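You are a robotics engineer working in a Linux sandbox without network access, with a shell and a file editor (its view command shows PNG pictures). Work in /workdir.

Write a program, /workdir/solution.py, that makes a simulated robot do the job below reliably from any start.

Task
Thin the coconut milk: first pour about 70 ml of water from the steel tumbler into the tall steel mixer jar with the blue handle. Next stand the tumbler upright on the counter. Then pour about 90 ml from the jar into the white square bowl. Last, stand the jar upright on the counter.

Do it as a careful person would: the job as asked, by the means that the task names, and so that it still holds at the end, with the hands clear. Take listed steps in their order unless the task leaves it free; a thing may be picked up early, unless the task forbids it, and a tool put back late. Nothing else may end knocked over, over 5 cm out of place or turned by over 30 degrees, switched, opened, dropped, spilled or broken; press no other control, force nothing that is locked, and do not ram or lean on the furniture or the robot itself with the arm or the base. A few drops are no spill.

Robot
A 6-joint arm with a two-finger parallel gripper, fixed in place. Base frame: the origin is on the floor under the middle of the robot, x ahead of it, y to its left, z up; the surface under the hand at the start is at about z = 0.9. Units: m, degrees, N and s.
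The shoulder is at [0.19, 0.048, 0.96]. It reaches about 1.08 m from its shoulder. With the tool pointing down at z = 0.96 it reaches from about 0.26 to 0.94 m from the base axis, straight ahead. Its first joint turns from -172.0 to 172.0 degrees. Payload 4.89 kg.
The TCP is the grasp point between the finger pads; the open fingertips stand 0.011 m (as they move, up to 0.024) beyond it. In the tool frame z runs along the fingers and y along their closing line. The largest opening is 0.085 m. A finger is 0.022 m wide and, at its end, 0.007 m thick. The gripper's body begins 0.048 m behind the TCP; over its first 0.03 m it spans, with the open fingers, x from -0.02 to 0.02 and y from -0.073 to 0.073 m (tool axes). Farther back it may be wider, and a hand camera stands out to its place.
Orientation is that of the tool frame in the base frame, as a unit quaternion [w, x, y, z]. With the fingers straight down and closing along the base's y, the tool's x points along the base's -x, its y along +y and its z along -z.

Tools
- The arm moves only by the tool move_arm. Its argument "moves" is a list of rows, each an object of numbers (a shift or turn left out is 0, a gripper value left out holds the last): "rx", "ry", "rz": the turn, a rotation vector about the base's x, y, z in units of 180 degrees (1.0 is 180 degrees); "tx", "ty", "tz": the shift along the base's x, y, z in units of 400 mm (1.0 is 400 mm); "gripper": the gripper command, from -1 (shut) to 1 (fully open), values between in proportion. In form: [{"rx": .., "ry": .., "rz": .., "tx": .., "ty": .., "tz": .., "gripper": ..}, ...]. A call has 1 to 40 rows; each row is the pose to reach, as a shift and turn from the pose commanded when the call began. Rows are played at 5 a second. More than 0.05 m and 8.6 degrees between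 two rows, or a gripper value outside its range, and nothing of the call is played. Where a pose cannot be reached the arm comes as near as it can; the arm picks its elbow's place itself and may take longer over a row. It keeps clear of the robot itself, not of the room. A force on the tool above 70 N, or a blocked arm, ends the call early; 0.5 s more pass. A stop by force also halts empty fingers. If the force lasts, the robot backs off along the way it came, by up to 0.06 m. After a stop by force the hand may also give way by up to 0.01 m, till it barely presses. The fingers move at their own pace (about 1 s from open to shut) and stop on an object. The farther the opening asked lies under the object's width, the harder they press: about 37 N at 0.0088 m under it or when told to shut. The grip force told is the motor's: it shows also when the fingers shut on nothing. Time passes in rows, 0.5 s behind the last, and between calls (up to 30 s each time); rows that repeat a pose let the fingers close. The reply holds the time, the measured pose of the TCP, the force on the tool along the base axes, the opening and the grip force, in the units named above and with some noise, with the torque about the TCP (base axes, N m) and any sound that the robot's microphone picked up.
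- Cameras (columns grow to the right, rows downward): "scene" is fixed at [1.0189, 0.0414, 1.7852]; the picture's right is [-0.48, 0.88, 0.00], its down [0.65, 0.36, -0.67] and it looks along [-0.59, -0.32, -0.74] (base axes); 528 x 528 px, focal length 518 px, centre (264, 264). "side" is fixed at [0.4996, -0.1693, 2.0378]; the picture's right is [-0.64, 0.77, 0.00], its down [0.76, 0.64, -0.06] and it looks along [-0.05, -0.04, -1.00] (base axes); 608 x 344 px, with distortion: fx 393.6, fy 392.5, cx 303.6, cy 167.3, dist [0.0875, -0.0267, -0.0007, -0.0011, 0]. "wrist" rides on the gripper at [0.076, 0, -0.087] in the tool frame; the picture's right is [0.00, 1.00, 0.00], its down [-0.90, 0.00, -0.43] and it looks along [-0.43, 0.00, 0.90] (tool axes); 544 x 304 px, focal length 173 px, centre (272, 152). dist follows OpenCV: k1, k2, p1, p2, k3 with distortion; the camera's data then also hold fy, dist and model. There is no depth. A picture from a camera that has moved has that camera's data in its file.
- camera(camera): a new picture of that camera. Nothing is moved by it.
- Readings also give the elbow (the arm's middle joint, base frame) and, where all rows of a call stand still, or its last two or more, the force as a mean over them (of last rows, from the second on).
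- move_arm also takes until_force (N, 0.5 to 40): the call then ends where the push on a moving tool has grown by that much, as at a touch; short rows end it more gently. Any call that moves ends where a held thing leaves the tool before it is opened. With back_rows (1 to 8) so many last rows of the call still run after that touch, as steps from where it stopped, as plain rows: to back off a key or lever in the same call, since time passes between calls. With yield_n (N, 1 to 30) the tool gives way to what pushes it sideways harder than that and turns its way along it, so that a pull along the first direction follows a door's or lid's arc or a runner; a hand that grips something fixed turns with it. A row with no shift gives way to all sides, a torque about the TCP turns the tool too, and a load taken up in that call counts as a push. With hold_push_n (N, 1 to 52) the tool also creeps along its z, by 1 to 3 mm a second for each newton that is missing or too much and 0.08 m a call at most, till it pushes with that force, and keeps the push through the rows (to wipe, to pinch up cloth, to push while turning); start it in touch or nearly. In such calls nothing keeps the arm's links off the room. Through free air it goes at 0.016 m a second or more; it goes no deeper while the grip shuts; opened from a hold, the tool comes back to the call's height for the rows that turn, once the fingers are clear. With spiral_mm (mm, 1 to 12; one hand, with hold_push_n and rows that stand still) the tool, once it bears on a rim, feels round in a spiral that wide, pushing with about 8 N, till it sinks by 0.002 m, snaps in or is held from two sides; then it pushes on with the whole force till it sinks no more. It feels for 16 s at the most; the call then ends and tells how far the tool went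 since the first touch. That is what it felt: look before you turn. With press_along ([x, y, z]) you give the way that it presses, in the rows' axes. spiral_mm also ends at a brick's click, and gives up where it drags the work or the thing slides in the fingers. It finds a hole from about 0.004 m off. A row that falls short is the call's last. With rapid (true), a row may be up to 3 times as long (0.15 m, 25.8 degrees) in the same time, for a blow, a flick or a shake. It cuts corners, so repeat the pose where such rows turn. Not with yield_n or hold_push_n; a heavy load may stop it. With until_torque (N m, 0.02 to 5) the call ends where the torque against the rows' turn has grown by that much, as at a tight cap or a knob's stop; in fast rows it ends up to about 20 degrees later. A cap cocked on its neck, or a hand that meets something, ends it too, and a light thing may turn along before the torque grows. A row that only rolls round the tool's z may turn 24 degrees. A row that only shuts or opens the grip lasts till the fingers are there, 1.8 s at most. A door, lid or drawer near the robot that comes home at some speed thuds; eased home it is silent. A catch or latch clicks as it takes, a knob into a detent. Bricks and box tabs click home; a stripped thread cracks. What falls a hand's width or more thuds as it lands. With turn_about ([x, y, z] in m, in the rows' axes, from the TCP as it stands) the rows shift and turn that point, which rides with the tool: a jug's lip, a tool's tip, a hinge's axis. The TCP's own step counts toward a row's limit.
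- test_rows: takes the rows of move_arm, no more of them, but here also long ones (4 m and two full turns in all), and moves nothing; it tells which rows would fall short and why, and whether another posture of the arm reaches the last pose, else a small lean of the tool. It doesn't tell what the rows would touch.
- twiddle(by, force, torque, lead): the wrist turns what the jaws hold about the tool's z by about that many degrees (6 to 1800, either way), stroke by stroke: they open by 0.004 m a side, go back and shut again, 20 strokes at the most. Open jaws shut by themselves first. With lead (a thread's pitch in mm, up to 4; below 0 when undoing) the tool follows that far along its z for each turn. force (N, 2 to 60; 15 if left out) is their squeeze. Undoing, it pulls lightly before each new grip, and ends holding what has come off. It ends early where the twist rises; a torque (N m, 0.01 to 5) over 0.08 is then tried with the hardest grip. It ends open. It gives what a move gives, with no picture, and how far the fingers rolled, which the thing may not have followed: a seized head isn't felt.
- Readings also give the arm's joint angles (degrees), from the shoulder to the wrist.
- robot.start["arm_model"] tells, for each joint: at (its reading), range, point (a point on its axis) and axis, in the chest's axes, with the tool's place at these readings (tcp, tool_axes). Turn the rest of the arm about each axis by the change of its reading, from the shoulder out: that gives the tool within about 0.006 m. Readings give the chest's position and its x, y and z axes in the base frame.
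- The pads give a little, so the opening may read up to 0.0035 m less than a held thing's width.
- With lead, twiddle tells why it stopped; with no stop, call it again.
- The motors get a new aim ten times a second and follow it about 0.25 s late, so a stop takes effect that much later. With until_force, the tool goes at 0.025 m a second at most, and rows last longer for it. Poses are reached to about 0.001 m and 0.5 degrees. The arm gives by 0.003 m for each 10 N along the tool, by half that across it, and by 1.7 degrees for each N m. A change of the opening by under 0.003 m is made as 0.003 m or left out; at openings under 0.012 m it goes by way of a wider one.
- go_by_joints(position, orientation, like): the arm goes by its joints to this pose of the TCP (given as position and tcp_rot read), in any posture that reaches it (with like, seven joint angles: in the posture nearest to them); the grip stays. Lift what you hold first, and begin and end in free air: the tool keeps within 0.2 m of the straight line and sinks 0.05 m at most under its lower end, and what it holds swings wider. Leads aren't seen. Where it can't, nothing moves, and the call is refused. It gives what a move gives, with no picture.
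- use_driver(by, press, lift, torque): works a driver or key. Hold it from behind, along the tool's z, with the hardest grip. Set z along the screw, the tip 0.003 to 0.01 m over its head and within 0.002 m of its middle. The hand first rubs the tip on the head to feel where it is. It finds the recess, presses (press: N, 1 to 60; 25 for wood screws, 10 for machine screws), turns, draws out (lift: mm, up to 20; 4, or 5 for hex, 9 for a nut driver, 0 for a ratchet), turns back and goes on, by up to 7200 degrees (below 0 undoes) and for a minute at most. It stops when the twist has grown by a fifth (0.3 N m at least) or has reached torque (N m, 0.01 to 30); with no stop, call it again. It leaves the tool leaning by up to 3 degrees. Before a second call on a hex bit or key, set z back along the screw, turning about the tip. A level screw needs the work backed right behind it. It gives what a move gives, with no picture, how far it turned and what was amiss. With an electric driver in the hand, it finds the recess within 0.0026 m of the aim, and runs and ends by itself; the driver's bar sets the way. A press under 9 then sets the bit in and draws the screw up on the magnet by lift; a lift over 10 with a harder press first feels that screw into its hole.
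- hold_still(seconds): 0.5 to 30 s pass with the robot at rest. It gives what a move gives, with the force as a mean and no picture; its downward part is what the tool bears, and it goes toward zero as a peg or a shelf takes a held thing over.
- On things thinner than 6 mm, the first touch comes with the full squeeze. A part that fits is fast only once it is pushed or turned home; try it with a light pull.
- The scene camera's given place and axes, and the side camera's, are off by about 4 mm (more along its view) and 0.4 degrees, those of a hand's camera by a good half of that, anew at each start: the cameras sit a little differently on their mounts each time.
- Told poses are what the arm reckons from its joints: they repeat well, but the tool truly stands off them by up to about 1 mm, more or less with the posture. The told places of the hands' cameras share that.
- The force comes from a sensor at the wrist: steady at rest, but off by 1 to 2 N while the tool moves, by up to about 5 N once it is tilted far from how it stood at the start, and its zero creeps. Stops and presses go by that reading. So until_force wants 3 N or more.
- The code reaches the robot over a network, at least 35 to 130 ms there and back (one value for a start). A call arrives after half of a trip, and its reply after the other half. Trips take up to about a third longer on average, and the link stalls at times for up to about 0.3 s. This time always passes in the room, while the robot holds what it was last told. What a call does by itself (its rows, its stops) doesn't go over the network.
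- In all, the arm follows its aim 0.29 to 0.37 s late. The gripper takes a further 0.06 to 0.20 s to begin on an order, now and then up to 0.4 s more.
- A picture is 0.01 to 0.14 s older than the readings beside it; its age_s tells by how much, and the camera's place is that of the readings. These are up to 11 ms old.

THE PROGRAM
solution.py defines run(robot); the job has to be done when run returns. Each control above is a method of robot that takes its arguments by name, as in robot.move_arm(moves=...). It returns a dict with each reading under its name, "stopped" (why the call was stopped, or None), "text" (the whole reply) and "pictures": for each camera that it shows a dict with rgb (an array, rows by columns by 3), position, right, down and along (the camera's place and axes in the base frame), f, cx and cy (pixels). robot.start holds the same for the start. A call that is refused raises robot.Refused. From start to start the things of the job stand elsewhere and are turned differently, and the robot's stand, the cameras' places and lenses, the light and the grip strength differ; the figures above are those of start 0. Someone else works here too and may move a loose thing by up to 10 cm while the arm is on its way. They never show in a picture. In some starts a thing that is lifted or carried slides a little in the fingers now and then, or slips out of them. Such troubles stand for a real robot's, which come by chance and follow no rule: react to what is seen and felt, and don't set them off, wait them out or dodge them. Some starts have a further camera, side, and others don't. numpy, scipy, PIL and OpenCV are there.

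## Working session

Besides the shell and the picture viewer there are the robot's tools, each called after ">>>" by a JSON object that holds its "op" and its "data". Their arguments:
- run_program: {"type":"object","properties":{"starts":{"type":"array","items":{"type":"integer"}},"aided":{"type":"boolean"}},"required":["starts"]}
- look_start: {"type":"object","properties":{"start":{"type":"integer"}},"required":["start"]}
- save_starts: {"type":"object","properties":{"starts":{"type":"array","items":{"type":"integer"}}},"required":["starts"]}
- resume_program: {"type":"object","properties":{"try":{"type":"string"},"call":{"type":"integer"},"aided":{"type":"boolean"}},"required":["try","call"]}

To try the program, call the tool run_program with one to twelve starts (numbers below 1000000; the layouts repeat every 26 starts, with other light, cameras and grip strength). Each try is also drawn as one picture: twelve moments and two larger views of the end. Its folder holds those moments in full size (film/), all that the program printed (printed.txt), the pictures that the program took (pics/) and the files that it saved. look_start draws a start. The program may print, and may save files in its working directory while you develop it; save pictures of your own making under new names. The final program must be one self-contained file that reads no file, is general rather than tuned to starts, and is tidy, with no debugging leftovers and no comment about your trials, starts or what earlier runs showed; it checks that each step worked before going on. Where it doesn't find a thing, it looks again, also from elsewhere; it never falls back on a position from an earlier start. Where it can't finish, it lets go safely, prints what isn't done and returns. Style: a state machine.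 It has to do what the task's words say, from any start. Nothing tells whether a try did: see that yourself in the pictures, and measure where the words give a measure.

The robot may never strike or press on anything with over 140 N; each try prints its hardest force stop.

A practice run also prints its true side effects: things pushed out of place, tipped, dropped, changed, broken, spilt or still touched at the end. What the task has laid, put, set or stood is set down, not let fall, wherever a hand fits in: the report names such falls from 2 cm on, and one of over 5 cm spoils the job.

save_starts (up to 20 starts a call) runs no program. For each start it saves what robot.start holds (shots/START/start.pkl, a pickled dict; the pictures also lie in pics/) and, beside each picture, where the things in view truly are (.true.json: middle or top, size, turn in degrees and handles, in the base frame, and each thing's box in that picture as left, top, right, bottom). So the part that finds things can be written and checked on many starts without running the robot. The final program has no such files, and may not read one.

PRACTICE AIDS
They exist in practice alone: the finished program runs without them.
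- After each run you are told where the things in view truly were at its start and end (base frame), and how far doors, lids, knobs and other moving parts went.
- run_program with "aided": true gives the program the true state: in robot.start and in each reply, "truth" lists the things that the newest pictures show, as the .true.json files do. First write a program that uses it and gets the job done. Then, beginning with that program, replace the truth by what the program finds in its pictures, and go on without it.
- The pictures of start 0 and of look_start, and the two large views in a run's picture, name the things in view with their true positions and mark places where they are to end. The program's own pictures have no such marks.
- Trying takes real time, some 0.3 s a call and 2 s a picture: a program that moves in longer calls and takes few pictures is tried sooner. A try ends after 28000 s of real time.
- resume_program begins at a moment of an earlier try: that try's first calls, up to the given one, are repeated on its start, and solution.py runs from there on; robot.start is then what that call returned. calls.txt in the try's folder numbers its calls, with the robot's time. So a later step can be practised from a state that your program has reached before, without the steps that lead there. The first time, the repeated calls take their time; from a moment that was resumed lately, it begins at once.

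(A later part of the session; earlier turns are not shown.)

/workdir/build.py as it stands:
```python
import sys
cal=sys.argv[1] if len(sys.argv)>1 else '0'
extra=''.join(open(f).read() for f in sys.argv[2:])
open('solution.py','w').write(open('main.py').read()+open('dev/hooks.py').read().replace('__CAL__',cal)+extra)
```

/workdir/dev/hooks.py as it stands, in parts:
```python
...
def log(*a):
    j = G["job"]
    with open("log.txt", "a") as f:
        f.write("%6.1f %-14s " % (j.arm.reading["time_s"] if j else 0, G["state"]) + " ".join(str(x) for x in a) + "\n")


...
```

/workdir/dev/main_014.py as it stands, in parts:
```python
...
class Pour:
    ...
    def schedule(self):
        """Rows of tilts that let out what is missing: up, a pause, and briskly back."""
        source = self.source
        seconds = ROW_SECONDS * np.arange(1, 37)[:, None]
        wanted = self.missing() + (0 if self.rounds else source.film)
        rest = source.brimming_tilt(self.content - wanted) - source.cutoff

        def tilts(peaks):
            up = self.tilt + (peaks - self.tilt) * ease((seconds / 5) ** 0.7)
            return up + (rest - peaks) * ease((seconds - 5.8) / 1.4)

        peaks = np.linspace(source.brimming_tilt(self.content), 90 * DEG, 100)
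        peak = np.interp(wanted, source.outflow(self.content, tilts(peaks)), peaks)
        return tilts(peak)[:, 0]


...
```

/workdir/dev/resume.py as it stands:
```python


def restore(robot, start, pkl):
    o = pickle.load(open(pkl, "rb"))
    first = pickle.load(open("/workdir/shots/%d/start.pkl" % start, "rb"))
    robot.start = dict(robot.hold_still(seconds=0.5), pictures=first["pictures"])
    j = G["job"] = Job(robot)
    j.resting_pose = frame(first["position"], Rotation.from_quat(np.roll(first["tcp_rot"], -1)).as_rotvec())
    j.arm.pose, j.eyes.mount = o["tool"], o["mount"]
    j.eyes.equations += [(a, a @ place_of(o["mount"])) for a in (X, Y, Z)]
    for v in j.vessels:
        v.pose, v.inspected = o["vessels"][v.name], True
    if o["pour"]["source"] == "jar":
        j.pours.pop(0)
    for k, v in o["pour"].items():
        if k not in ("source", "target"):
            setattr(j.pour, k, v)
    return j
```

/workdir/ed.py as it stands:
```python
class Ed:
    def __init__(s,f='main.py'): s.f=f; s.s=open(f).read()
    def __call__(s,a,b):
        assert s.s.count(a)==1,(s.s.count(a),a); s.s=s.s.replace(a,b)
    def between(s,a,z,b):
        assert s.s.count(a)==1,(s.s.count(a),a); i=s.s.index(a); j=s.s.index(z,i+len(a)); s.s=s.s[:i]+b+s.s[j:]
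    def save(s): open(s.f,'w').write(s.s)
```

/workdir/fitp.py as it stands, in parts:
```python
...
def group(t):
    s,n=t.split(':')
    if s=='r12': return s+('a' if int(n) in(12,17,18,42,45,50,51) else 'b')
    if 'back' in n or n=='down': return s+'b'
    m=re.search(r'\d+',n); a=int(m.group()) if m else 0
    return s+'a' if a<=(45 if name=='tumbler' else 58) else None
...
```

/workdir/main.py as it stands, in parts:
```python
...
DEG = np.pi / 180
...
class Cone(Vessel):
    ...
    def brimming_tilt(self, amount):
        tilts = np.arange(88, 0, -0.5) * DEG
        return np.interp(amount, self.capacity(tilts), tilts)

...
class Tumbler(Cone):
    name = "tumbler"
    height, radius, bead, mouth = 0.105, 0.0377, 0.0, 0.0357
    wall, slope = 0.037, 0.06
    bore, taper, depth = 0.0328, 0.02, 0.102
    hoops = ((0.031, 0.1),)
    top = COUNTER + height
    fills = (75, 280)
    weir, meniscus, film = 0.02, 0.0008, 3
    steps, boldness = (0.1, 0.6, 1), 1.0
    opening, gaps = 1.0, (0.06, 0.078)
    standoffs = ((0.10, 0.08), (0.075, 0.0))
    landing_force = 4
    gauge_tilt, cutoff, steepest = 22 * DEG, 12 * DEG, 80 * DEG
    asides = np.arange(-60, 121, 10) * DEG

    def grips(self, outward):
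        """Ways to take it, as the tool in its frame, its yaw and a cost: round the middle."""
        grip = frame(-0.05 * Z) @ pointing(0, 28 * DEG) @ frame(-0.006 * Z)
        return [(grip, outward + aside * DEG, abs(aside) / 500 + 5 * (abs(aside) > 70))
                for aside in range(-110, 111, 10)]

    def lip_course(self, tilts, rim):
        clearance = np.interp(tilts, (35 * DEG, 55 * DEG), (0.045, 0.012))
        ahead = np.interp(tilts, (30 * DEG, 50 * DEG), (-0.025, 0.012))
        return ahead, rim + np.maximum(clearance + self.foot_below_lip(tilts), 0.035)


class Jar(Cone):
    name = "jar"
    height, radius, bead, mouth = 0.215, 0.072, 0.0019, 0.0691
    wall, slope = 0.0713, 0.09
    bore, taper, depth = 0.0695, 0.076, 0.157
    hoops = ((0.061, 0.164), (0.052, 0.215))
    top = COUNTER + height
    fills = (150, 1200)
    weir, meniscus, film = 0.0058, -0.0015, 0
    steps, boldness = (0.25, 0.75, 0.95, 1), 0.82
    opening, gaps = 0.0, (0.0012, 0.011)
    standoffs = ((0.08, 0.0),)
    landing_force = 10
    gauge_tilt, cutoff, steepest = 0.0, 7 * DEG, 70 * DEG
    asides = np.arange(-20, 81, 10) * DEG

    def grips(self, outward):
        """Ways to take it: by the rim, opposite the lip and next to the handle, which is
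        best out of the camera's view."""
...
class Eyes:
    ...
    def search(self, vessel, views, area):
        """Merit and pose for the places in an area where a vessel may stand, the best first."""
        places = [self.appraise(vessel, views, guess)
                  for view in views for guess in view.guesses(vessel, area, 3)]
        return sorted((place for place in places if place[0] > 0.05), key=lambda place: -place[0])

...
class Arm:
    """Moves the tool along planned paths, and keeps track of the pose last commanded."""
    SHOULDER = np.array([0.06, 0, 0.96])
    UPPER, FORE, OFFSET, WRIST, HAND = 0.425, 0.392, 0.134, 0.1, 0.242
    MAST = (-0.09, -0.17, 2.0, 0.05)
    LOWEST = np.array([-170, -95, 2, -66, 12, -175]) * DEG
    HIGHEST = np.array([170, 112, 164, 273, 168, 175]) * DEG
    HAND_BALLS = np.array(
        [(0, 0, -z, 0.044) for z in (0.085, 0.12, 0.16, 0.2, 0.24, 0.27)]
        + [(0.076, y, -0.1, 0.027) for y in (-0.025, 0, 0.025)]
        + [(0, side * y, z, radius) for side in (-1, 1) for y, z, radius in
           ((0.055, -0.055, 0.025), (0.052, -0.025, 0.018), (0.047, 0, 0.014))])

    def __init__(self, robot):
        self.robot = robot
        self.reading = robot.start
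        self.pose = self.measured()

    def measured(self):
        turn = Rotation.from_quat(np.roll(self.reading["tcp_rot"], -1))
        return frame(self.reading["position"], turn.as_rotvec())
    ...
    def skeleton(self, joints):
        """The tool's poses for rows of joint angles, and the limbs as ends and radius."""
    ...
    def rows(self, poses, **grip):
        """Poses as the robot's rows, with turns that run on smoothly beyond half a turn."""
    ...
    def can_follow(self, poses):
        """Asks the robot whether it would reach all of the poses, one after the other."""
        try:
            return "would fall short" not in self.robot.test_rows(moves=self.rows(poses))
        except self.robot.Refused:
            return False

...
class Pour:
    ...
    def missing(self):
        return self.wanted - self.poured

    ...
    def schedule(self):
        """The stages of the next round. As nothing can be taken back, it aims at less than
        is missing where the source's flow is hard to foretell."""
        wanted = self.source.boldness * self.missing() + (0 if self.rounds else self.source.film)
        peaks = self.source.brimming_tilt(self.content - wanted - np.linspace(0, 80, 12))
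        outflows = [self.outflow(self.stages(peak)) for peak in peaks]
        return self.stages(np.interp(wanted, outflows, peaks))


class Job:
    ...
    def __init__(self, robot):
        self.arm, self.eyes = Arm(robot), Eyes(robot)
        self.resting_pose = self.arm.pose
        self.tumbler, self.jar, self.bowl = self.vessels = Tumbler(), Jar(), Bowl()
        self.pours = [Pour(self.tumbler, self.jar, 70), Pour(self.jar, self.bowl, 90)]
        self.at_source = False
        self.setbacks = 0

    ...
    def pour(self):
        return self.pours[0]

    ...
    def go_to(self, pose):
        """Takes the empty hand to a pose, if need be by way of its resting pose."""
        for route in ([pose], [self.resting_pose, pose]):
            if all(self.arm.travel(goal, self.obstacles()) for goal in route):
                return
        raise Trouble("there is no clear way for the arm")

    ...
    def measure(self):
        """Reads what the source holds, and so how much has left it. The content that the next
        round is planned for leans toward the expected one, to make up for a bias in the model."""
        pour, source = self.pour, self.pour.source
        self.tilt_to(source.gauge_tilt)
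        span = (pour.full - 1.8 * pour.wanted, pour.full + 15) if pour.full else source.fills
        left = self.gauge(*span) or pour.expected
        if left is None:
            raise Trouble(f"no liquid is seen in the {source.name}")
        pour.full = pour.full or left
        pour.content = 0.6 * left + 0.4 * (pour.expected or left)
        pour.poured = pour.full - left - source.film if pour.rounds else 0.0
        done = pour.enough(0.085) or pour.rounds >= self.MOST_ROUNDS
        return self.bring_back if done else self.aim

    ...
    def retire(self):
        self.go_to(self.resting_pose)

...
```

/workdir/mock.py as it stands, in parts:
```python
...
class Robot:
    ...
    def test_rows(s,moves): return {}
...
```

```bash
cd /workdir && cp main.py main_v33.py && cat > _a.py <<'E'
from ed import Ed
rep=Ed('main.py')
rep('''    steps, boldness = (0.1, 0.6, 1), 1.0
''','''    steps, boldness, reserve = (0.1, 0.6, 1), 1.0, 0
''')
rep('''    steps, boldness = (0.25, 0.75, 0.95, 1), 0.82
''','''    steps, boldness, reserve = (0.25, 0.75, 0.95, 1), 0.86, 3.5
''')
rep('''        wanted = self.source.boldness * self.missing() + (0 if self.rounds else self.source.film)
        peaks = self.source.brimming_tilt(self.content - wanted - np.linspace(0, 80, 12))
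''','''        source = self.source
        film = 0 if self.rounds else source.film
        wanted = source.boldness * self.missing() - source.reserve + film
        peaks = source.brimming_tilt(self.content - wanted - np.linspace(0, 80, 12))
''')
rep('''        pour.content = 0.6 * left + 0.4 * (pour.expected or left)
''','''        pour.content = left + 0.4 * np.clip((pour.expected or left) - left, -10, 10)
''')
rep('''    HIGHEST = np.array([170, 112, 164, 273, 168, 175]) * DEG
''','''    HIGHEST = np.array([170, 112, 164, 273, 168, 175]) * DEG
    AT_REST = np.array([-45, -15, 72, 57, 90, 0]) * DEG
''')
rep('''        self.pose = self.measured()

    def measured(self):''','''        self.pose = self.measured()
        self.resting_pose = self.skeleton(self.AT_REST[None])[0][0]

    def measured(self):''')
rep('''        self.resting_pose = self.arm.pose
''','')
rep('[self.resting_pose, pose]','[self.arm.resting_pose, pose]')
rep('self.go_to(self.resting_pose)','self.go_to(self.arm.resting_pose)')
rep.save()
E
python3 _a.py; grep -n resting *.py dev/*.py | grep -v "main_v\|solution"; cat mock.py
```

```text
_a.py:26:        self.resting_pose = self.skeleton(self.AT_REST[None])[0][0]
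_a.py:29:rep('''        self.resting_pose = self.arm.pose
_a.py:31:rep('[self.resting_pose, pose]','[self.arm.resting_pose, pose]')
_a.py:32:rep('self.go_to(self.resting_pose)','self.go_to(self.arm.resting_pose)')
main.py:600:        self.resting_pose = self.skeleton(self.AT_REST[None])[0][0]
main.py:880:        """Takes the empty hand to a pose, if need be by way of its resting pose."""
main.py:881:        for route in ([pose], [self.arm.resting_pose, pose]):
main.py:1178:        self.go_to(self.arm.resting_pose)
dev/main_014.py:780:        self.resting_pose = self.arm.pose
dev/main_014.py:1074:        self.arm.travel(self.resting_pose, self.obstacles())
dev/resume.py:8:    j.resting_pose = frame(first["position"], Rotation.from_quat(np.roll(first["tcp_rot"], -1)).as_rotvec())
dev/retire.py:27:        j.go_to(j.resting_pose)
"""Dry run of the motion logic with cheated eyes."""
import sys,time,pickle,importlib
import main as M
from main import *
class Robot:
    class Refused(Exception): pass
    def __init__(s,start,world):
        s.start=dict(start); s.pose=frame(start['position'],Rotation.from_quat(np.roll(start['tcp_rot'],-1)).as_rotvec())
        s.w=world; s.gap=0.085; s.force=0; s.t=0; s.calls=0; s.held=None; s.log=[]; s.pics=0
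    def reading(s,stopped=None):
        q=Rotation.from_matrix(s.pose[:3,:3]).as_quat()
        return dict(position=list(place_of(s.pose)),tcp_rot=list(np.roll(q,1)),finger_gap=s.gap,finger_force=s.force,stopped=stopped,time_s=s.t,contact_force=[0,0,0],moment=[0,0,0],**{'mean force':[0,0,0]})
    def move_arm(s,moves,**kw):
        assert 1<=len(moves)<=40,len(moves)
        prev=base=s.pose; s.calls+=1
        for m in moves:
            p=frame(turn=np.pi*np.array([m['rx'],m['ry'],m['rz']]))@base; p[:3,3]=place_of(base)+0.4*np.array([m['tx'],m['ty'],m['tz']])
            d,a=apart(prev,p); k=3 if kw.get('rapid') else 1
            if d>0.05*k or a>8.6*DEG*k: raise s.Refused(f'row too long {d} {a/DEG}')
            prev=s.pose=p; s.t+=0.2; s.log.append(p)
            if s.held:
                s.w[s.held]=p@s.rel
                if 'until_force' in kw and s.w[s.held][2,3]<s.top: s.t+=.5; return s.reading('touch')
        g=moves[-1].get('gripper')
        if g is not None:
            s.gap=(g+1)*0.0425; s.force=0; s.held=None; s.t+=1
            if g<-0.9:
                for n,gap in(('tumbler',0.068),('jar',0.004)):
                    if np.linalg.norm(place_of(s.w[n])-place_of(p))<0.08: s.held=n; s.rel=between(p,s.w[n]); s.gap=gap; s.top=s.w[n][2,3]
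                s.force=30
        s.t+=0.5; return s.reading()
    def hold_still(s,seconds): s.t+=seconds+.5; return s.reading()
    def camera(s,camera): s.t+=0.2; s.pics+=1; return {'pictures':{camera:None}}
    def test_rows(s,moves): return {}
def patch(r):
    class V:
        def __init__(s,*a): pass
        def follow(s,v,tool,grip): pose=tool@np.linalg.inv(grip); return 0.8,r.w[v.name]@frame(turn=(bearing((np.linalg.inv(r.w[v.name])@pose)[:3,0]))*Z)
        def shore_support(s,v,pose,am): 
            p=r.job.pour; c=p.expected if (p.expected and v is p.source) else dict(tumbler=160,jar=510,bowl=90)[v.name]
            return np.exp(-(am-c)**2/50)
        def misses(s,*a): return False
        def pinpoint(s,v,p): return 1,p
        def __getattr__(s,k): raise AttributeError(k)
    M.View=V
    M.Eyes.search=lambda s,v,views,area:[(1,frame(np.r_[np.random.uniform(-1,1,2)*0.01,0])@r.w[v.name])]
    def sight(s,v,view,*a):
        d=spread_out(place_of(v.pose)-place_of(r.w[v.name])); v.pose=r.w[v.name].copy(); return d
    M.Eyes.sight=sight; M.Jar.find_handle=lambda s,v:True
def dry(start,world,verbose=False):
    r=Robot(start,world); patch(r); t0=time.process_time(); r.job=job=M.Job(r)
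    info=[]
    pl=job.plan
    def plan():
        o=pl(); p=job.pour; info.append('%s az %4.0f turn %4.0f strain %.2f'%(p.source.name,(p.azimuth/DEG+180)%360-180,(p.azimuth-p.yaw)/DEG,job.arm.strain(p.course(),job.obstacles(but=p.source),p.source.opening))); return o
    plan.__name__='plan'; job.plan=plan
    job.run(); return r,info,time.process_time()-t0
if __name__=='__main__':
    from t_find import truth
    import io,contextlib
    for s in map(int,sys.argv[1:]):
        st=pickle.load(open(f'shots/{s}/start.pkl','rb')); T=truth(s)
        world={v.name:v.standing(T[v.name][0][:2],T[v.name][1]*DEG) for v in (Tumbler(),Jar(),Bowl())}
        f=io.StringIO()
        with contextlib.redirect_stdout(f): r,info,cpu=dry(st,world)
        print(s,'t %.0f calls %d pics %d cpu %.1f'%(r.t,r.calls,r.pics,cpu),info,[l for l in f.getvalue().split('\n') if l.startswith(('Set','Not'))][:3])
```

```bash
cd /workdir && sed -i '/j.resting_pose = frame/d' dev/resume.py && python3 mock.py $(seq 0 15) $(seq 26 41) 117 55 61 2>&1 | cut -c1-200; python3 t_travel.py 1 32
```

```text
0 t 170 calls 59 pics 47 cpu 1.4 ['tumbler az  -20 turn   12 strain 1.52', 'jar az   49 turn   89 strain 0.41'] []
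1 t 172 calls 59 pics 47 cpu 1.1 ['tumbler az  -20 turn    5 strain 0.41', 'jar az   60 turn   32 strain 1.10'] []
2 t 177 calls 59 pics 47 cpu 0.8 ['tumbler az   24 turn   18 strain 1.07', 'jar az   49 turn  101 strain 0.41'] []
3 t 167 calls 58 pics 47 cpu 0.8 ['tumbler az  -18 turn    6 strain 0.37', 'jar az   60 turn   90 strain 1.10'] []
4 t 174 calls 59 pics 47 cpu 0.8 ['tumbler az   47 turn   29 strain 0.87', 'jar az   64 turn   71 strain 0.87'] []
5 t 179 calls 59 pics 47 cpu 0.8 ['tumbler az   17 turn   69 strain 4.06', 'jar az   53 turn   78 strain 0.25'] []
6 t 176 calls 59 pics 47 cpu 0.8 ['tumbler az   22 turn    2 strain 0.98', 'jar az   74 turn  156 strain 2.05'] []
7 t 173 calls 59 pics 47 cpu 0.8 ['tumbler az   17 turn   -9 strain 0.91', 'jar az   49 turn  -86 strain 0.41'] []
8 t 173 calls 59 pics 47 cpu 0.8 ['tumbler az   28 turn   11 strain 0.93', 'jar az   64 turn   74 strain 0.87'] []
9 t 171 calls 59 pics 47 cpu 0.9 ['tumbler az  -28 turn   24 strain 3.59', 'jar az   49 turn   90 strain 0.41'] []
10 t 175 calls 59 pics 47 cpu 0.8 ['tumbler az  -15 turn    8 strain 0.62', 'jar az   57 turn  -37 strain 2.01'] []
11 t 164 calls 59 pics 47 cpu 0.8 ['tumbler az   21 turn   -1 strain 0.79', 'jar az   53 turn    7 strain 0.25'] []
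12 t 171 calls 59 pics 47 cpu 0.9 ['tumbler az  -26 turn   27 strain 3.24', 'jar az   49 turn   85 strain 0.41'] []
13 t 186 calls 61 pics 47 cpu 1.0 ['tumbler az  -24 turn    1 strain 0.95', 'jar az   56 turn  167 strain 2.01'] []
14 t 175 calls 59 pics 45 cpu 1.3 ['tumbler az  -10 turn   42 strain 4.23', 'jar az   53 turn   87 strain 0.25'] []
15 t 183 calls 61 pics 47 cpu 1.3 ['tumbler az  -28 turn   -0 strain 2.01', 'jar az   64 turn  175 strain 0.94'] []
26 t 171 calls 59 pics 45 cpu 1.3 ['tumbler az  -20 turn   12 strain 1.52', 'jar az   49 turn   89 strain 0.41'] []
27 t 174 calls 59 pics 47 cpu 0.9 ['tumbler az  -20 turn    5 strain 0.41', 'jar az   60 turn   32 strain 1.10'] []
28 t 176 calls 59 pics 47 cpu 1.0 ['tumbler az   24 turn   18 strain 1.07', 'jar az   49 turn  101 strain 0.41'] []
29 t 175 calls 59 pics 47 cpu 0.8 ['tumbler az  -18 turn    6 strain 0.37', 'jar az   60 turn   90 strain 1.10'] []
30 t 167 calls 58 pics 47 cpu 0.8 ['tumbler az   47 turn   29 strain 0.87', 'jar az   64 turn   71 strain 0.87'] []
31 t 178 calls 59 pics 47 cpu 0.8 ['tumbler az   17 turn   69 strain 4.06', 'jar az   53 turn   78 strain 0.25'] []
32 t 170 calls 58 pics 47 cpu 0.9 ['tumbler az   22 turn    2 strain 0.98', 'jar az   74 turn  156 strain 2.05'] []
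33 t 174 calls 59 pics 47 cpu 0.9 ['tumbler az   17 turn   -9 strain 0.91', 'jar az   49 turn  -86 strain 0.41'] []
34 t 171 calls 59 pics 47 cpu 0.8 ['tumbler az   28 turn   11 strain 0.93', 'jar az   64 turn   74 strain 0.87'] []
35 t 172 calls 59 pics 47 cpu 0.8 ['tumbler az  -28 turn   24 strain 3.59', 'jar az   49 turn   90 strain 0.41'] []
36 t 176 calls 59 pics 47 cpu 0.8 ['tumbler az  -15 turn    8 strain 0.62', 'jar az   57 turn  -37 strain 2.01'] []
37 t 164 calls 59 pics 47 cpu 0.9 ['tumbler az   21 turn   -1 strain 0.79', 'jar az   53 turn    7 strain 0.25'] []
38 t 172 calls 59 pics 47 cpu 0.9 ['tumbler az  -26 turn   27 strain 3.24', 'jar az   49 turn   85 strain 0.41'] []
39 t 186 calls 61 pics 47 cpu 0.9 ['tumbler az  -24 turn    1 strain 0.95', 'jar az   56 turn  167 strain 2.01'] []
40 t 176 calls 59 pics 45 cpu 0.9 ['tumbler az  -10 turn   42 strain 4.23', 'jar az   53 turn   87 strain 0.25'] []
41 t 182 calls 61 pics 47 cpu 0.8 ['tumbler az  -28 turn   -0 strain 2.01', 'jar az   64 turn  175 strain 0.94'] []
117 t 186 calls 61 pics 47 cpu 0.8 ['tumbler az  -24 turn    1 strain 0.95', 'jar az   56 turn  167 strain 2.01'] []
55 t 176 calls 59 pics 47 cpu 0.9 ['tumbler az  -18 turn    6 strain 0.37', 'jar az   60 turn   90 strain 1.10'] []
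61 t 171 calls 59 pics 45 cpu 0.9 ['tumbler az  -28 turn   24 strain 3.59', 'jar az   49 turn   90 strain 0.41'] []
22 look jar 1 -> look tumbler 1 via
26 the arm cannot bring the jar to the bowl {'tumbler': array([ 0.56, -0.67]), 'jar': array([ 0.6 , -0.38]), 'bowl': array([ 0.88, -0.28])} -41.0
{'n': 960, 'via': 1, 'fail': 0, 'noplan': 1, 'plans': 64}
```

```bash
cd /workdir && grep -v SLOW runs/033_start85/log.txt | awk '$1>95' | cut -c1-190 | awk '!(/follow/ && $3==last){print} {last=$3}' | head -100
```

```text
  96.2 inspect        #21 sight bowl moved 11.2 sup 0.75 [ 0.7409 -0.133   0.958 ] mount [-3.2033 -0.2934  7.0199] [0. 0. 0.]
  96.2 inspect        done cpu 0.5 
  96.2 plan           done cpu 0.2 az 49 yaw 135
 105.7 reach          #22 sight jar moved 5.8 sup 0.54 [ 0.4262 -0.3432  1.115 ] mount [-3.3119 -0.1771  7.3829] [0. 0. 0.]
 107.8 reach          #23 sight jar moved 0.6 sup 0.35 [ 0.4267 -0.343   1.115 ] mount [-3.2988 -0.0674  7.2066] [0. 0. 0.]
 107.8 reach          done cpu 0.9 
 110.0 grasp          done cpu 0.0 
 113.4 lift           #24 follow sup 0.38 d [ 0.1 -3.4 -4. ] [ 0.23  1.87 -0.38] tilt 1.89 gap 0.0048 18.9 F [0.6, 0.1, -13.5]
 113.4 lift           done cpu 1.3 
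 116.8 carry          REPLY stopped in row 8: the held thing left the tool; the commanded pose is now the measured one []
 116.8 carry          TROUBLE stopped in row 8: the held thing left the tool; the commanded pose is now the measured one
 116.8 recover        done cpu 0.0 
 120.1 release        done cpu 0.1 
 120.1 check_standing #25 sight jar moved 43.3 sup 0.71 [ 0.4674 -0.3577  1.115 ] mount [-3.3377 -0.3342  7.6372] [0. 0. 0.]
 121.9 check_standing #26 sight jar moved 1.8 sup 0.84 [ 0.4678 -0.3559  1.115 ] mount [-3.2879 -0.4677  7.9707] [0. 0. 0.]
 121.9 check_standing done cpu 0.8 
 121.9 review         done cpu 0.0 
 125.7 inspect        #27 sight bowl moved 0.6 sup 0.46 [ 0.7409 -0.1323  0.958 ] mount [-3.3164 -0.598   7.8585] [0. 0. 0.]
 129.4 inspect        #28 sight jar moved 0.3 sup 0.85 [ 0.4675 -0.356   1.115 ] mount [-3.3145 -0.6581  8.0769] [0. 0. 0.]
 129.4 inspect        done cpu 0.9 
 129.4 plan           done cpu 0.2 az 49 yaw 119
 132.8 reach          #29 sight jar moved 2.9 sup 0.58 [ 0.4674 -0.3589  1.115 ] mount [-3.263  -0.7824  8.175 ] [0. 0. 0.]
 135.0 reach          #30 sight jar moved 0.4 sup 0.40 [ 0.4678 -0.3592  1.115 ] mount [-3.2532 -0.7238  8.0649] [0. 0. 0.]
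 135.0 reach          done cpu 1.0 
 137.2 grasp          done cpu 0.0 
 140.6 lift           #31 follow sup 0.43 d [ 0.3 -1.9 -4.4] [0.18 1.53 0.  ] tilt 1.54 gap 0.0048 19.4 F [0.0, 0.1, -12.8]
 140.6 lift           done cpu 1.3 
 146.2 carry          #32 follow sup 0.46 d [ 0.4 -1.2 -7.7] [ 1.25  1.71 -0.48] tilt 2.12 gap 0.0052 19.1 F [0.1, -0.1, -13.4]
 146.2 carry          search bowl [(0.7, [0.739, -0.14]), (0.35, [0.643, -0.147]), (0.35, [0.621, -0.153]), (0.2, [0.613, -0.1])]
 146.2 carry          done cpu 1.8 
 150.7 measure        #35 follow sup 0.50 d [-0.   0.  -0.1] [0.01 0.04 0.  ] tilt 2.16 gap 0.0052 19.1 F [0.1, -0.1, -13.2]
 150.7 measure        #36 follow sup 0.49 d [ 0.9 -0.2 -0.6] [-0.48 -0.17 -0.  ] tilt 1.76 gap 0.0052 19.1 F [0.1, -0.1, -13.2]
 150.7 measure        #37 follow sup 0.50 d [-0.9  0.2  0.6] [ 0.41  0.13 -0.  ] tilt 2.08 gap 0.0052 19.1 F [0.1, -0.1, -13.2]
 150.7 measure        #35 shore jar 509.0 ml sup 0.54
 150.7 measure        #36 shore jar 500.5 ml sup 0.54
 150.7 measure        #37 shore jar 507.0 ml sup 0.53
 157.8 measure        #38 follow sup 0.50 d [ 0.9 -0.2 -0.7] [-0.27 -0.19  0.  ] tilt 1.77 gap 0.0052 18.9 F [0.1, -0.3, -13.4]
 157.8 measure        #39 follow sup 0.51 d [ 0.9  0.2 -1. ] [ 0.62 -0.32 -1.03] tilt 1.94 gap 0.0052 18.9 F [0.1, -0.3, -13.4]
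 157.8 measure        #40 follow sup 0.51 d [-0. -0. -0.] [ 0.01 -0.01 -0.  ] tilt 1.94 gap 0.0052 18.9 F [0.1, -0.3, -13.4]
 157.8 measure        #38 shore jar 501.5 ml sup 0.55
 157.8 measure        #39 shore jar 496.5 ml sup 0.44
 157.8 measure        #40 shore jar 498.0 ml sup 0.44
 157.8 measure        done cpu 9.8 full 498.0 model 498.0 poured 0.0
 169.5 aim            #41 follow sup 0.51 d [-2.4 -1.9  6.1] [ 2.63 -3.87  0.68] tilt 50.00 gap 0.0033 17.0 F [2.2, 0.8, -14.5]
 169.5 aim            #41 misses free 0.09 sup 0.73 [0. 0. 0.]
 172.0 aim            done cpu 1.3 
 172.0 tip            schedule content 498.0 missing 90.0 from 53.8 brim 60.8 [61.62 63.25 63.91 64.07 56.76]
 174.9 tip            #42 follow sup 0.51 d [-0.9  0.1  0.7] [ 0.06 -0.82 -0.  ] tilt 60.81 gap 0.0037 17.9 F [2.1, 1.2, -14.1]
 177.7 tip            #43 follow sup 0.48 d [-1.5  0.5  1.4] [ 0.14 -1.56 -0.18] tilt 62.14 gap 0.0041 18.6 F [3.0, 1.1, -14.2]
 180.8 tip            #44 follow sup 0.46 d [-1.1 -0.2  0.8] [ 0.34 -1.41 -0.  ] tilt 63.56 gap 0.0044 18.5 F [2.2, 0.7, -14.2]
 185.6 tip            done cpu 2.6 full 498.0 model 424.2 poured 0.0
 195.8 measure        #45 follow sup 0.44 d [ 2.2  1.7 -4.9] [ 0.14  2.47 -0.  ] tilt 2.47 gap 0.0041 18.0 F [0.6, -0.1, -12.2]
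 195.8 measure        #46 follow sup 0.51 d [-0.9 -0.1 -0.3] [ 0.89 -1.12 -0.73] tilt 1.69 gap 0.0041 18.0 F [0.6, -0.1, -12.2]
 195.8 measure        #47 follow sup 0.46 d [1.  0.1 0.1] [-0.8   0.95  0.33] tilt 2.31 gap 0.0041 18.0 F [0.6, -0.1, -12.2]
 195.8 measure        #45 shore jar 423.5 ml sup 0.78
 195.8 measure        #46 shore jar 417.0 ml sup 0.67
 195.8 measure        #47 shore jar 422.0 ml sup 0.77
 195.8 measure        done cpu 5.6 full 498.0 model 422.9 poured 76.0
 207.6 aim            #48 follow sup 0.59 d [-1.9 -1.4  2.1] [ 0.83 -2.28  0.82] tilt 53.99 gap 0.003 17.2 F [1.9, 0.9, -14.2]
 207.6 aim            #48 misses free 0.09 sup 0.72 [ 0.001 -0.007  0.   ]
 210.2 aim            done cpu 1.4 
 210.2 tip            schedule content 422.9 missing 14.0 from 56.3 brim 63.3 [63.47 63.9  64.08 64.12 56.73]
 212.2 tip            #49 follow sup 0.52 d [-0.7  0.3  1.6] [-0.23 -1.8  -0.17] tilt 61.68 gap 0.0041 18.5 F [1.4, 0.7, -13.8]
 215.0 tip            #50 follow sup 0.52 d [-1.   0.4  2.4] [-0.3  -2.36  0.  ] tilt 62.53 gap 0.0044 18.6 F [1.7, 0.6, -13.8]
 217.9 tip            #51 follow sup 0.49 d [-1.2  0.1  2.8] [-0.19 -2.69  0.  ] tilt 63.13 gap 0.0048 19.0 F [2.2, 0.6, -13.1]
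 217.9 tip            done cpu 2.3 full 498.0 model 0.0 poured 76.0
 228.7 measure        #52 follow sup 0.46 d [-0.3  1.6 -4.7] [-0.46  2.33  0.63] tilt 2.37 gap 0.0037 17.7 F [0.0, -0.4, -11.5]
 228.7 measure        #53 follow sup 0.49 d [ 1.  -0.1 -1.2] [ 0.68 -0.53  0.  ] tilt 1.81 gap 0.0037 17.7 F [0.0, -0.4, -11.5]
 228.7 measure        #54 follow sup 0.49 d [-2.   0.3  1.7] [-0.07  0.62 -0.76] tilt 2.42 gap 0.0037 17.7 F [0.0, -0.4, -11.5]
 228.7 measure        #52 shore jar 413.0 ml sup 0.80
 228.7 measure        #53 shore jar 408.5 ml sup 0.70
 228.7 measure        #54 shore jar 424.0 ml sup 0.81
 236.5 measure        #55 follow sup 0.50 d [0. 0. 0.] [-0.05 -0.03 -0.  ] tilt 2.38 gap 0.0037 17.8 F [0.2, -0.6, -11.5]
 236.5 measure        #56 follow sup 0.47 d [ 1.  -0.3 -0.6] [-0.57 -0.04  0.  ] tilt 2.39 gap 0.0037 17.8 F [0.2, -0.6, -11.5]
 236.5 measure        #57 follow sup 0.47 d [-0.8 -0.5  0.1] [ 0.19 -0.22  0.  ] tilt 2.14 gap 0.0037 17.8 F [0.2, -0.6, -11.5]
 236.5 measure        #55 shore jar 422.5 ml sup 0.79
 236.5 measure        #56 shore jar 412.5 ml sup 0.80
 236.5 measure        #57 shore jar 413.5 ml sup 0.76
 244.9 measure        #58 follow sup 0.48 d [0.  0.1 0.1] [ 0.04  0.03 -0.  ] tilt 2.16 gap 0.0037 17.4 F [0.3, -0.5, -11.5]
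 244.9 measure        #59 follow sup 0.49 d [ 0.5  0.4 -0. ] [-0.06  0.09  0.  ] tilt 2.26 gap 0.0037 17.4 F [0.3, -0.5, -11.5]
 244.9 measure        #60 follow sup 0.48 d [ 1.2  0.  -1.3] [ 0.58 -0.44 -0.  ] tilt 1.82 gap 0.0037 17.4 F [0.3, -0.5, -11.5]
 244.9 measure        #58 shore jar 415.0 ml sup 0.78
 244.9 measure        #59 shore jar 415.0 ml sup 0.80
 244.9 measure        #60 shore jar 406.5 ml sup 0.68
 244.9 measure        done cpu 17.1 full 498.0 model 415.0 poured 83.0
 255.4 bring_back     done cpu 0.0 
 255.4 set_down       #61 follow sup 0.47 d [-1.2 -0.6  1. ] [-0.12  1.27 -0.79] tilt 1.28 gap 0.0044 18.1 F [0.3, 0.0, -11.6]
 260.6 set_down       done cpu 1.7 landed dz -1.7 F [0.4, 0.2, -10.0]
 263.9 release        done cpu 0.0 
 263.9 check_standing #62 sight jar moved 0.9 sup 0.61 [ 0.467  -0.3596  1.115 ] mount [-3.2631 -0.7674  8.1268] [0. 0. 0.]
 263.9 check_standing done cpu 0.7 
 269.0 check_bowl     #63 sight bowl moved 0.5 sup 0.53 [ 0.7404 -0.1325  0.958 ] mount [-3.2665 -0.7654  8.0526] [0. 0. 0.]
 269.0 check_bowl     #63 shore bowl 90.0 ml sup 0.71
 269.0 check_bowl     done cpu 0.6 full 502.9 model 415.0 poured 87.9
 269.0 review         done cpu 0.0 
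 275.9 retire         done cpu 0.0 
```

View /workdir/runs/033_start85/film.png

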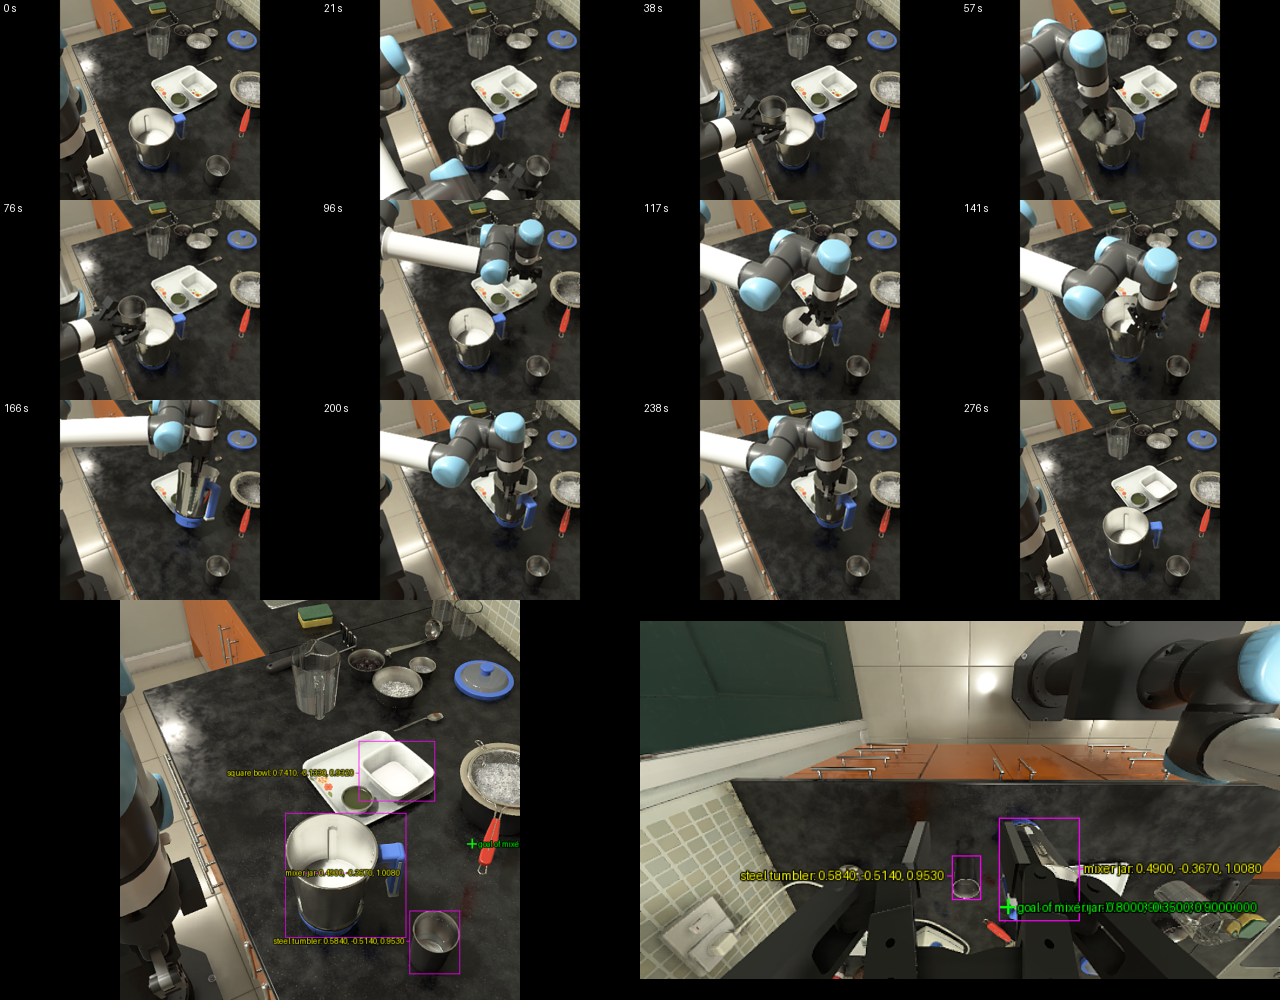

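```bash
cd /workdir && cat > _a.py <<'E'
import glob,re,numpy as np
for f in sorted(glob.glob('runs/03[0-3]*/log.txt')):
    ev=[];last=None;force=None
    for l in open(f):
        m=re.search(r'^ *(\S+) (\S+) +#(\d+) follow sup \S+ d \[(.*?)\] \[(.*?)\] tilt \S+ gap (\S+) (\S+)',l)
        if m and m.group(3)!=last:
            last=m.group(3); d=np.array(m.group(4).split(),float); a=np.array(m.group(5).split(),float)
            jar=float(m.group(6))<0.02
            if jar: force=m.group(7)
            if np.linalg.norm(d)>(7.5 if jar else 5) or np.linalg.norm(a[:2])>(5.5 if jar else 3): ev.append('%s:%s %.0fmm %.0fdeg'%('J' if jar else 'T',m.group(2),np.linalg.norm(d),np.linalg.norm(a[:2])))
        if 'TROUBLE' in l: ev.append('<<'+l.split()[1]+' '+l.split('TROUBLE')[1].strip()[:45]+'>>')
    print(f.split('/')[1],force,*ev)
E
python3 _a.py
```

```text
030_start52 31.7
030_start54 38.9 <<lift stopped in row 14: the held thing left the to>>
030_start55 28.0
030_start57 43.0
030_start58 27.9
030_start60 38.5 J:lift 8mm 1deg
030_start61 28.3
030_start62 33.7
030_start63 34.4
030_start64 37.3
030_start65 26.7 T:measure 5mm 2deg
030_start66 28.0
031_start29 18.9
031_start33 37.0
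031_start38 33.2
031_start41 20.9 T:aim 2mm 4deg J:carry 9mm 1deg
031_start54 37.7 T:measure 3mm 5deg T:set_down 5mm 4deg
031_start55 30.0
031_start57 43.3
031_start61 29.2
031_start62 33.9
031_start63 33.9
031_start65 26.6 T:lift 26mm 8deg <<lift the tumbler has slid in the fingers>> <<carry stopped in row 10: the held thing left the to>>
031_start66 27.1 J:lift 8mm 2deg
032_start33 37.6
032_start54 37.9 J:lift 43mm 8deg <<lift the jar has slid in the fingers>>
032_start61 28.3
032_start63 34.7
032_start78 18.9 <<inspect the jar is nowhere seen standing upright>> T:lift 6mm 2deg J:aim 5mm 6deg J:measure 10mm 3deg
032_start79 40.9 T:lift 20mm 12deg <<lift the tumbler has slid in the fingers>> T:tip 2mm 4deg T:measure 2mm 4deg J:set_down 8mm 1deg
032_start82 29.8
032_start84 21.0 <<measure the arm fell short of its goal>>
032_start86 30.9 J:set_down 11mm 1deg
032_start88 21.2 J:carry 8mm 1deg J:aim 10mm 5deg
032_start91 30.0 T:tip 3mm 4deg T:measure 3mm 3deg
032_start93 26.4
033_start104 38.7
033_start114 20.5 J:aim 8mm 5deg J:measure 8mm 5deg
033_start117 19.1 J:lift 9mm 3deg <<retire there is no clear way for the arm>>
033_start80 31.8
033_start81 39.9
033_start83 21.2 T:carry 6mm 3deg
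033_start84 21.8 J:lift 8mm 3deg
033_start85 18.1 <<carry stopped in row 8: the held thing left the too>> J:carry 8mm 2deg
033_start87 39.2 T:lift 9mm 5deg J:set_down 12mm 2deg
033_start89 25.1
033_start90 35.8
033_start92 24.0 T:lift 22mm 12deg <<lift the tumbler has slid in the fingers>> T:measure 3mm 5deg
```

```bash
cd /workdir && cat > _a.py <<'E'
from ed import Ed
rep=Ed('main.py')
rep('''not in self.robot.test_rows(moves=self.rows(poses))
''','''not in self.robot.test_rows(moves=self.rows(poses))["text"]
''')
rep.save()
E
python3 _a.py; sed -i "s/def test_rows(s,moves): return {}/def test_rows(s,moves): return {'text':''}/" mock.py; python3 mock.py 0 1 | cut -c1-150; awk 'length>100{print FILENAME": "FNR": "length}' main.py; python3 build.py 0
```

```text
0 t 170 calls 59 pics 47 cpu 1.2 ['tumbler az  -20 turn   12 strain 1.52', 'jar az   49 turn   89 strain 0.41'] []
1 t 172 calls 59 pics 47 cpu 0.9 ['tumbler az  -20 turn    5 strain 0.41', 'jar az   60 turn   32 strain 1.10'] []
main.py: 406: 101
main.py: 914: 101
main.py: 935: 101
```

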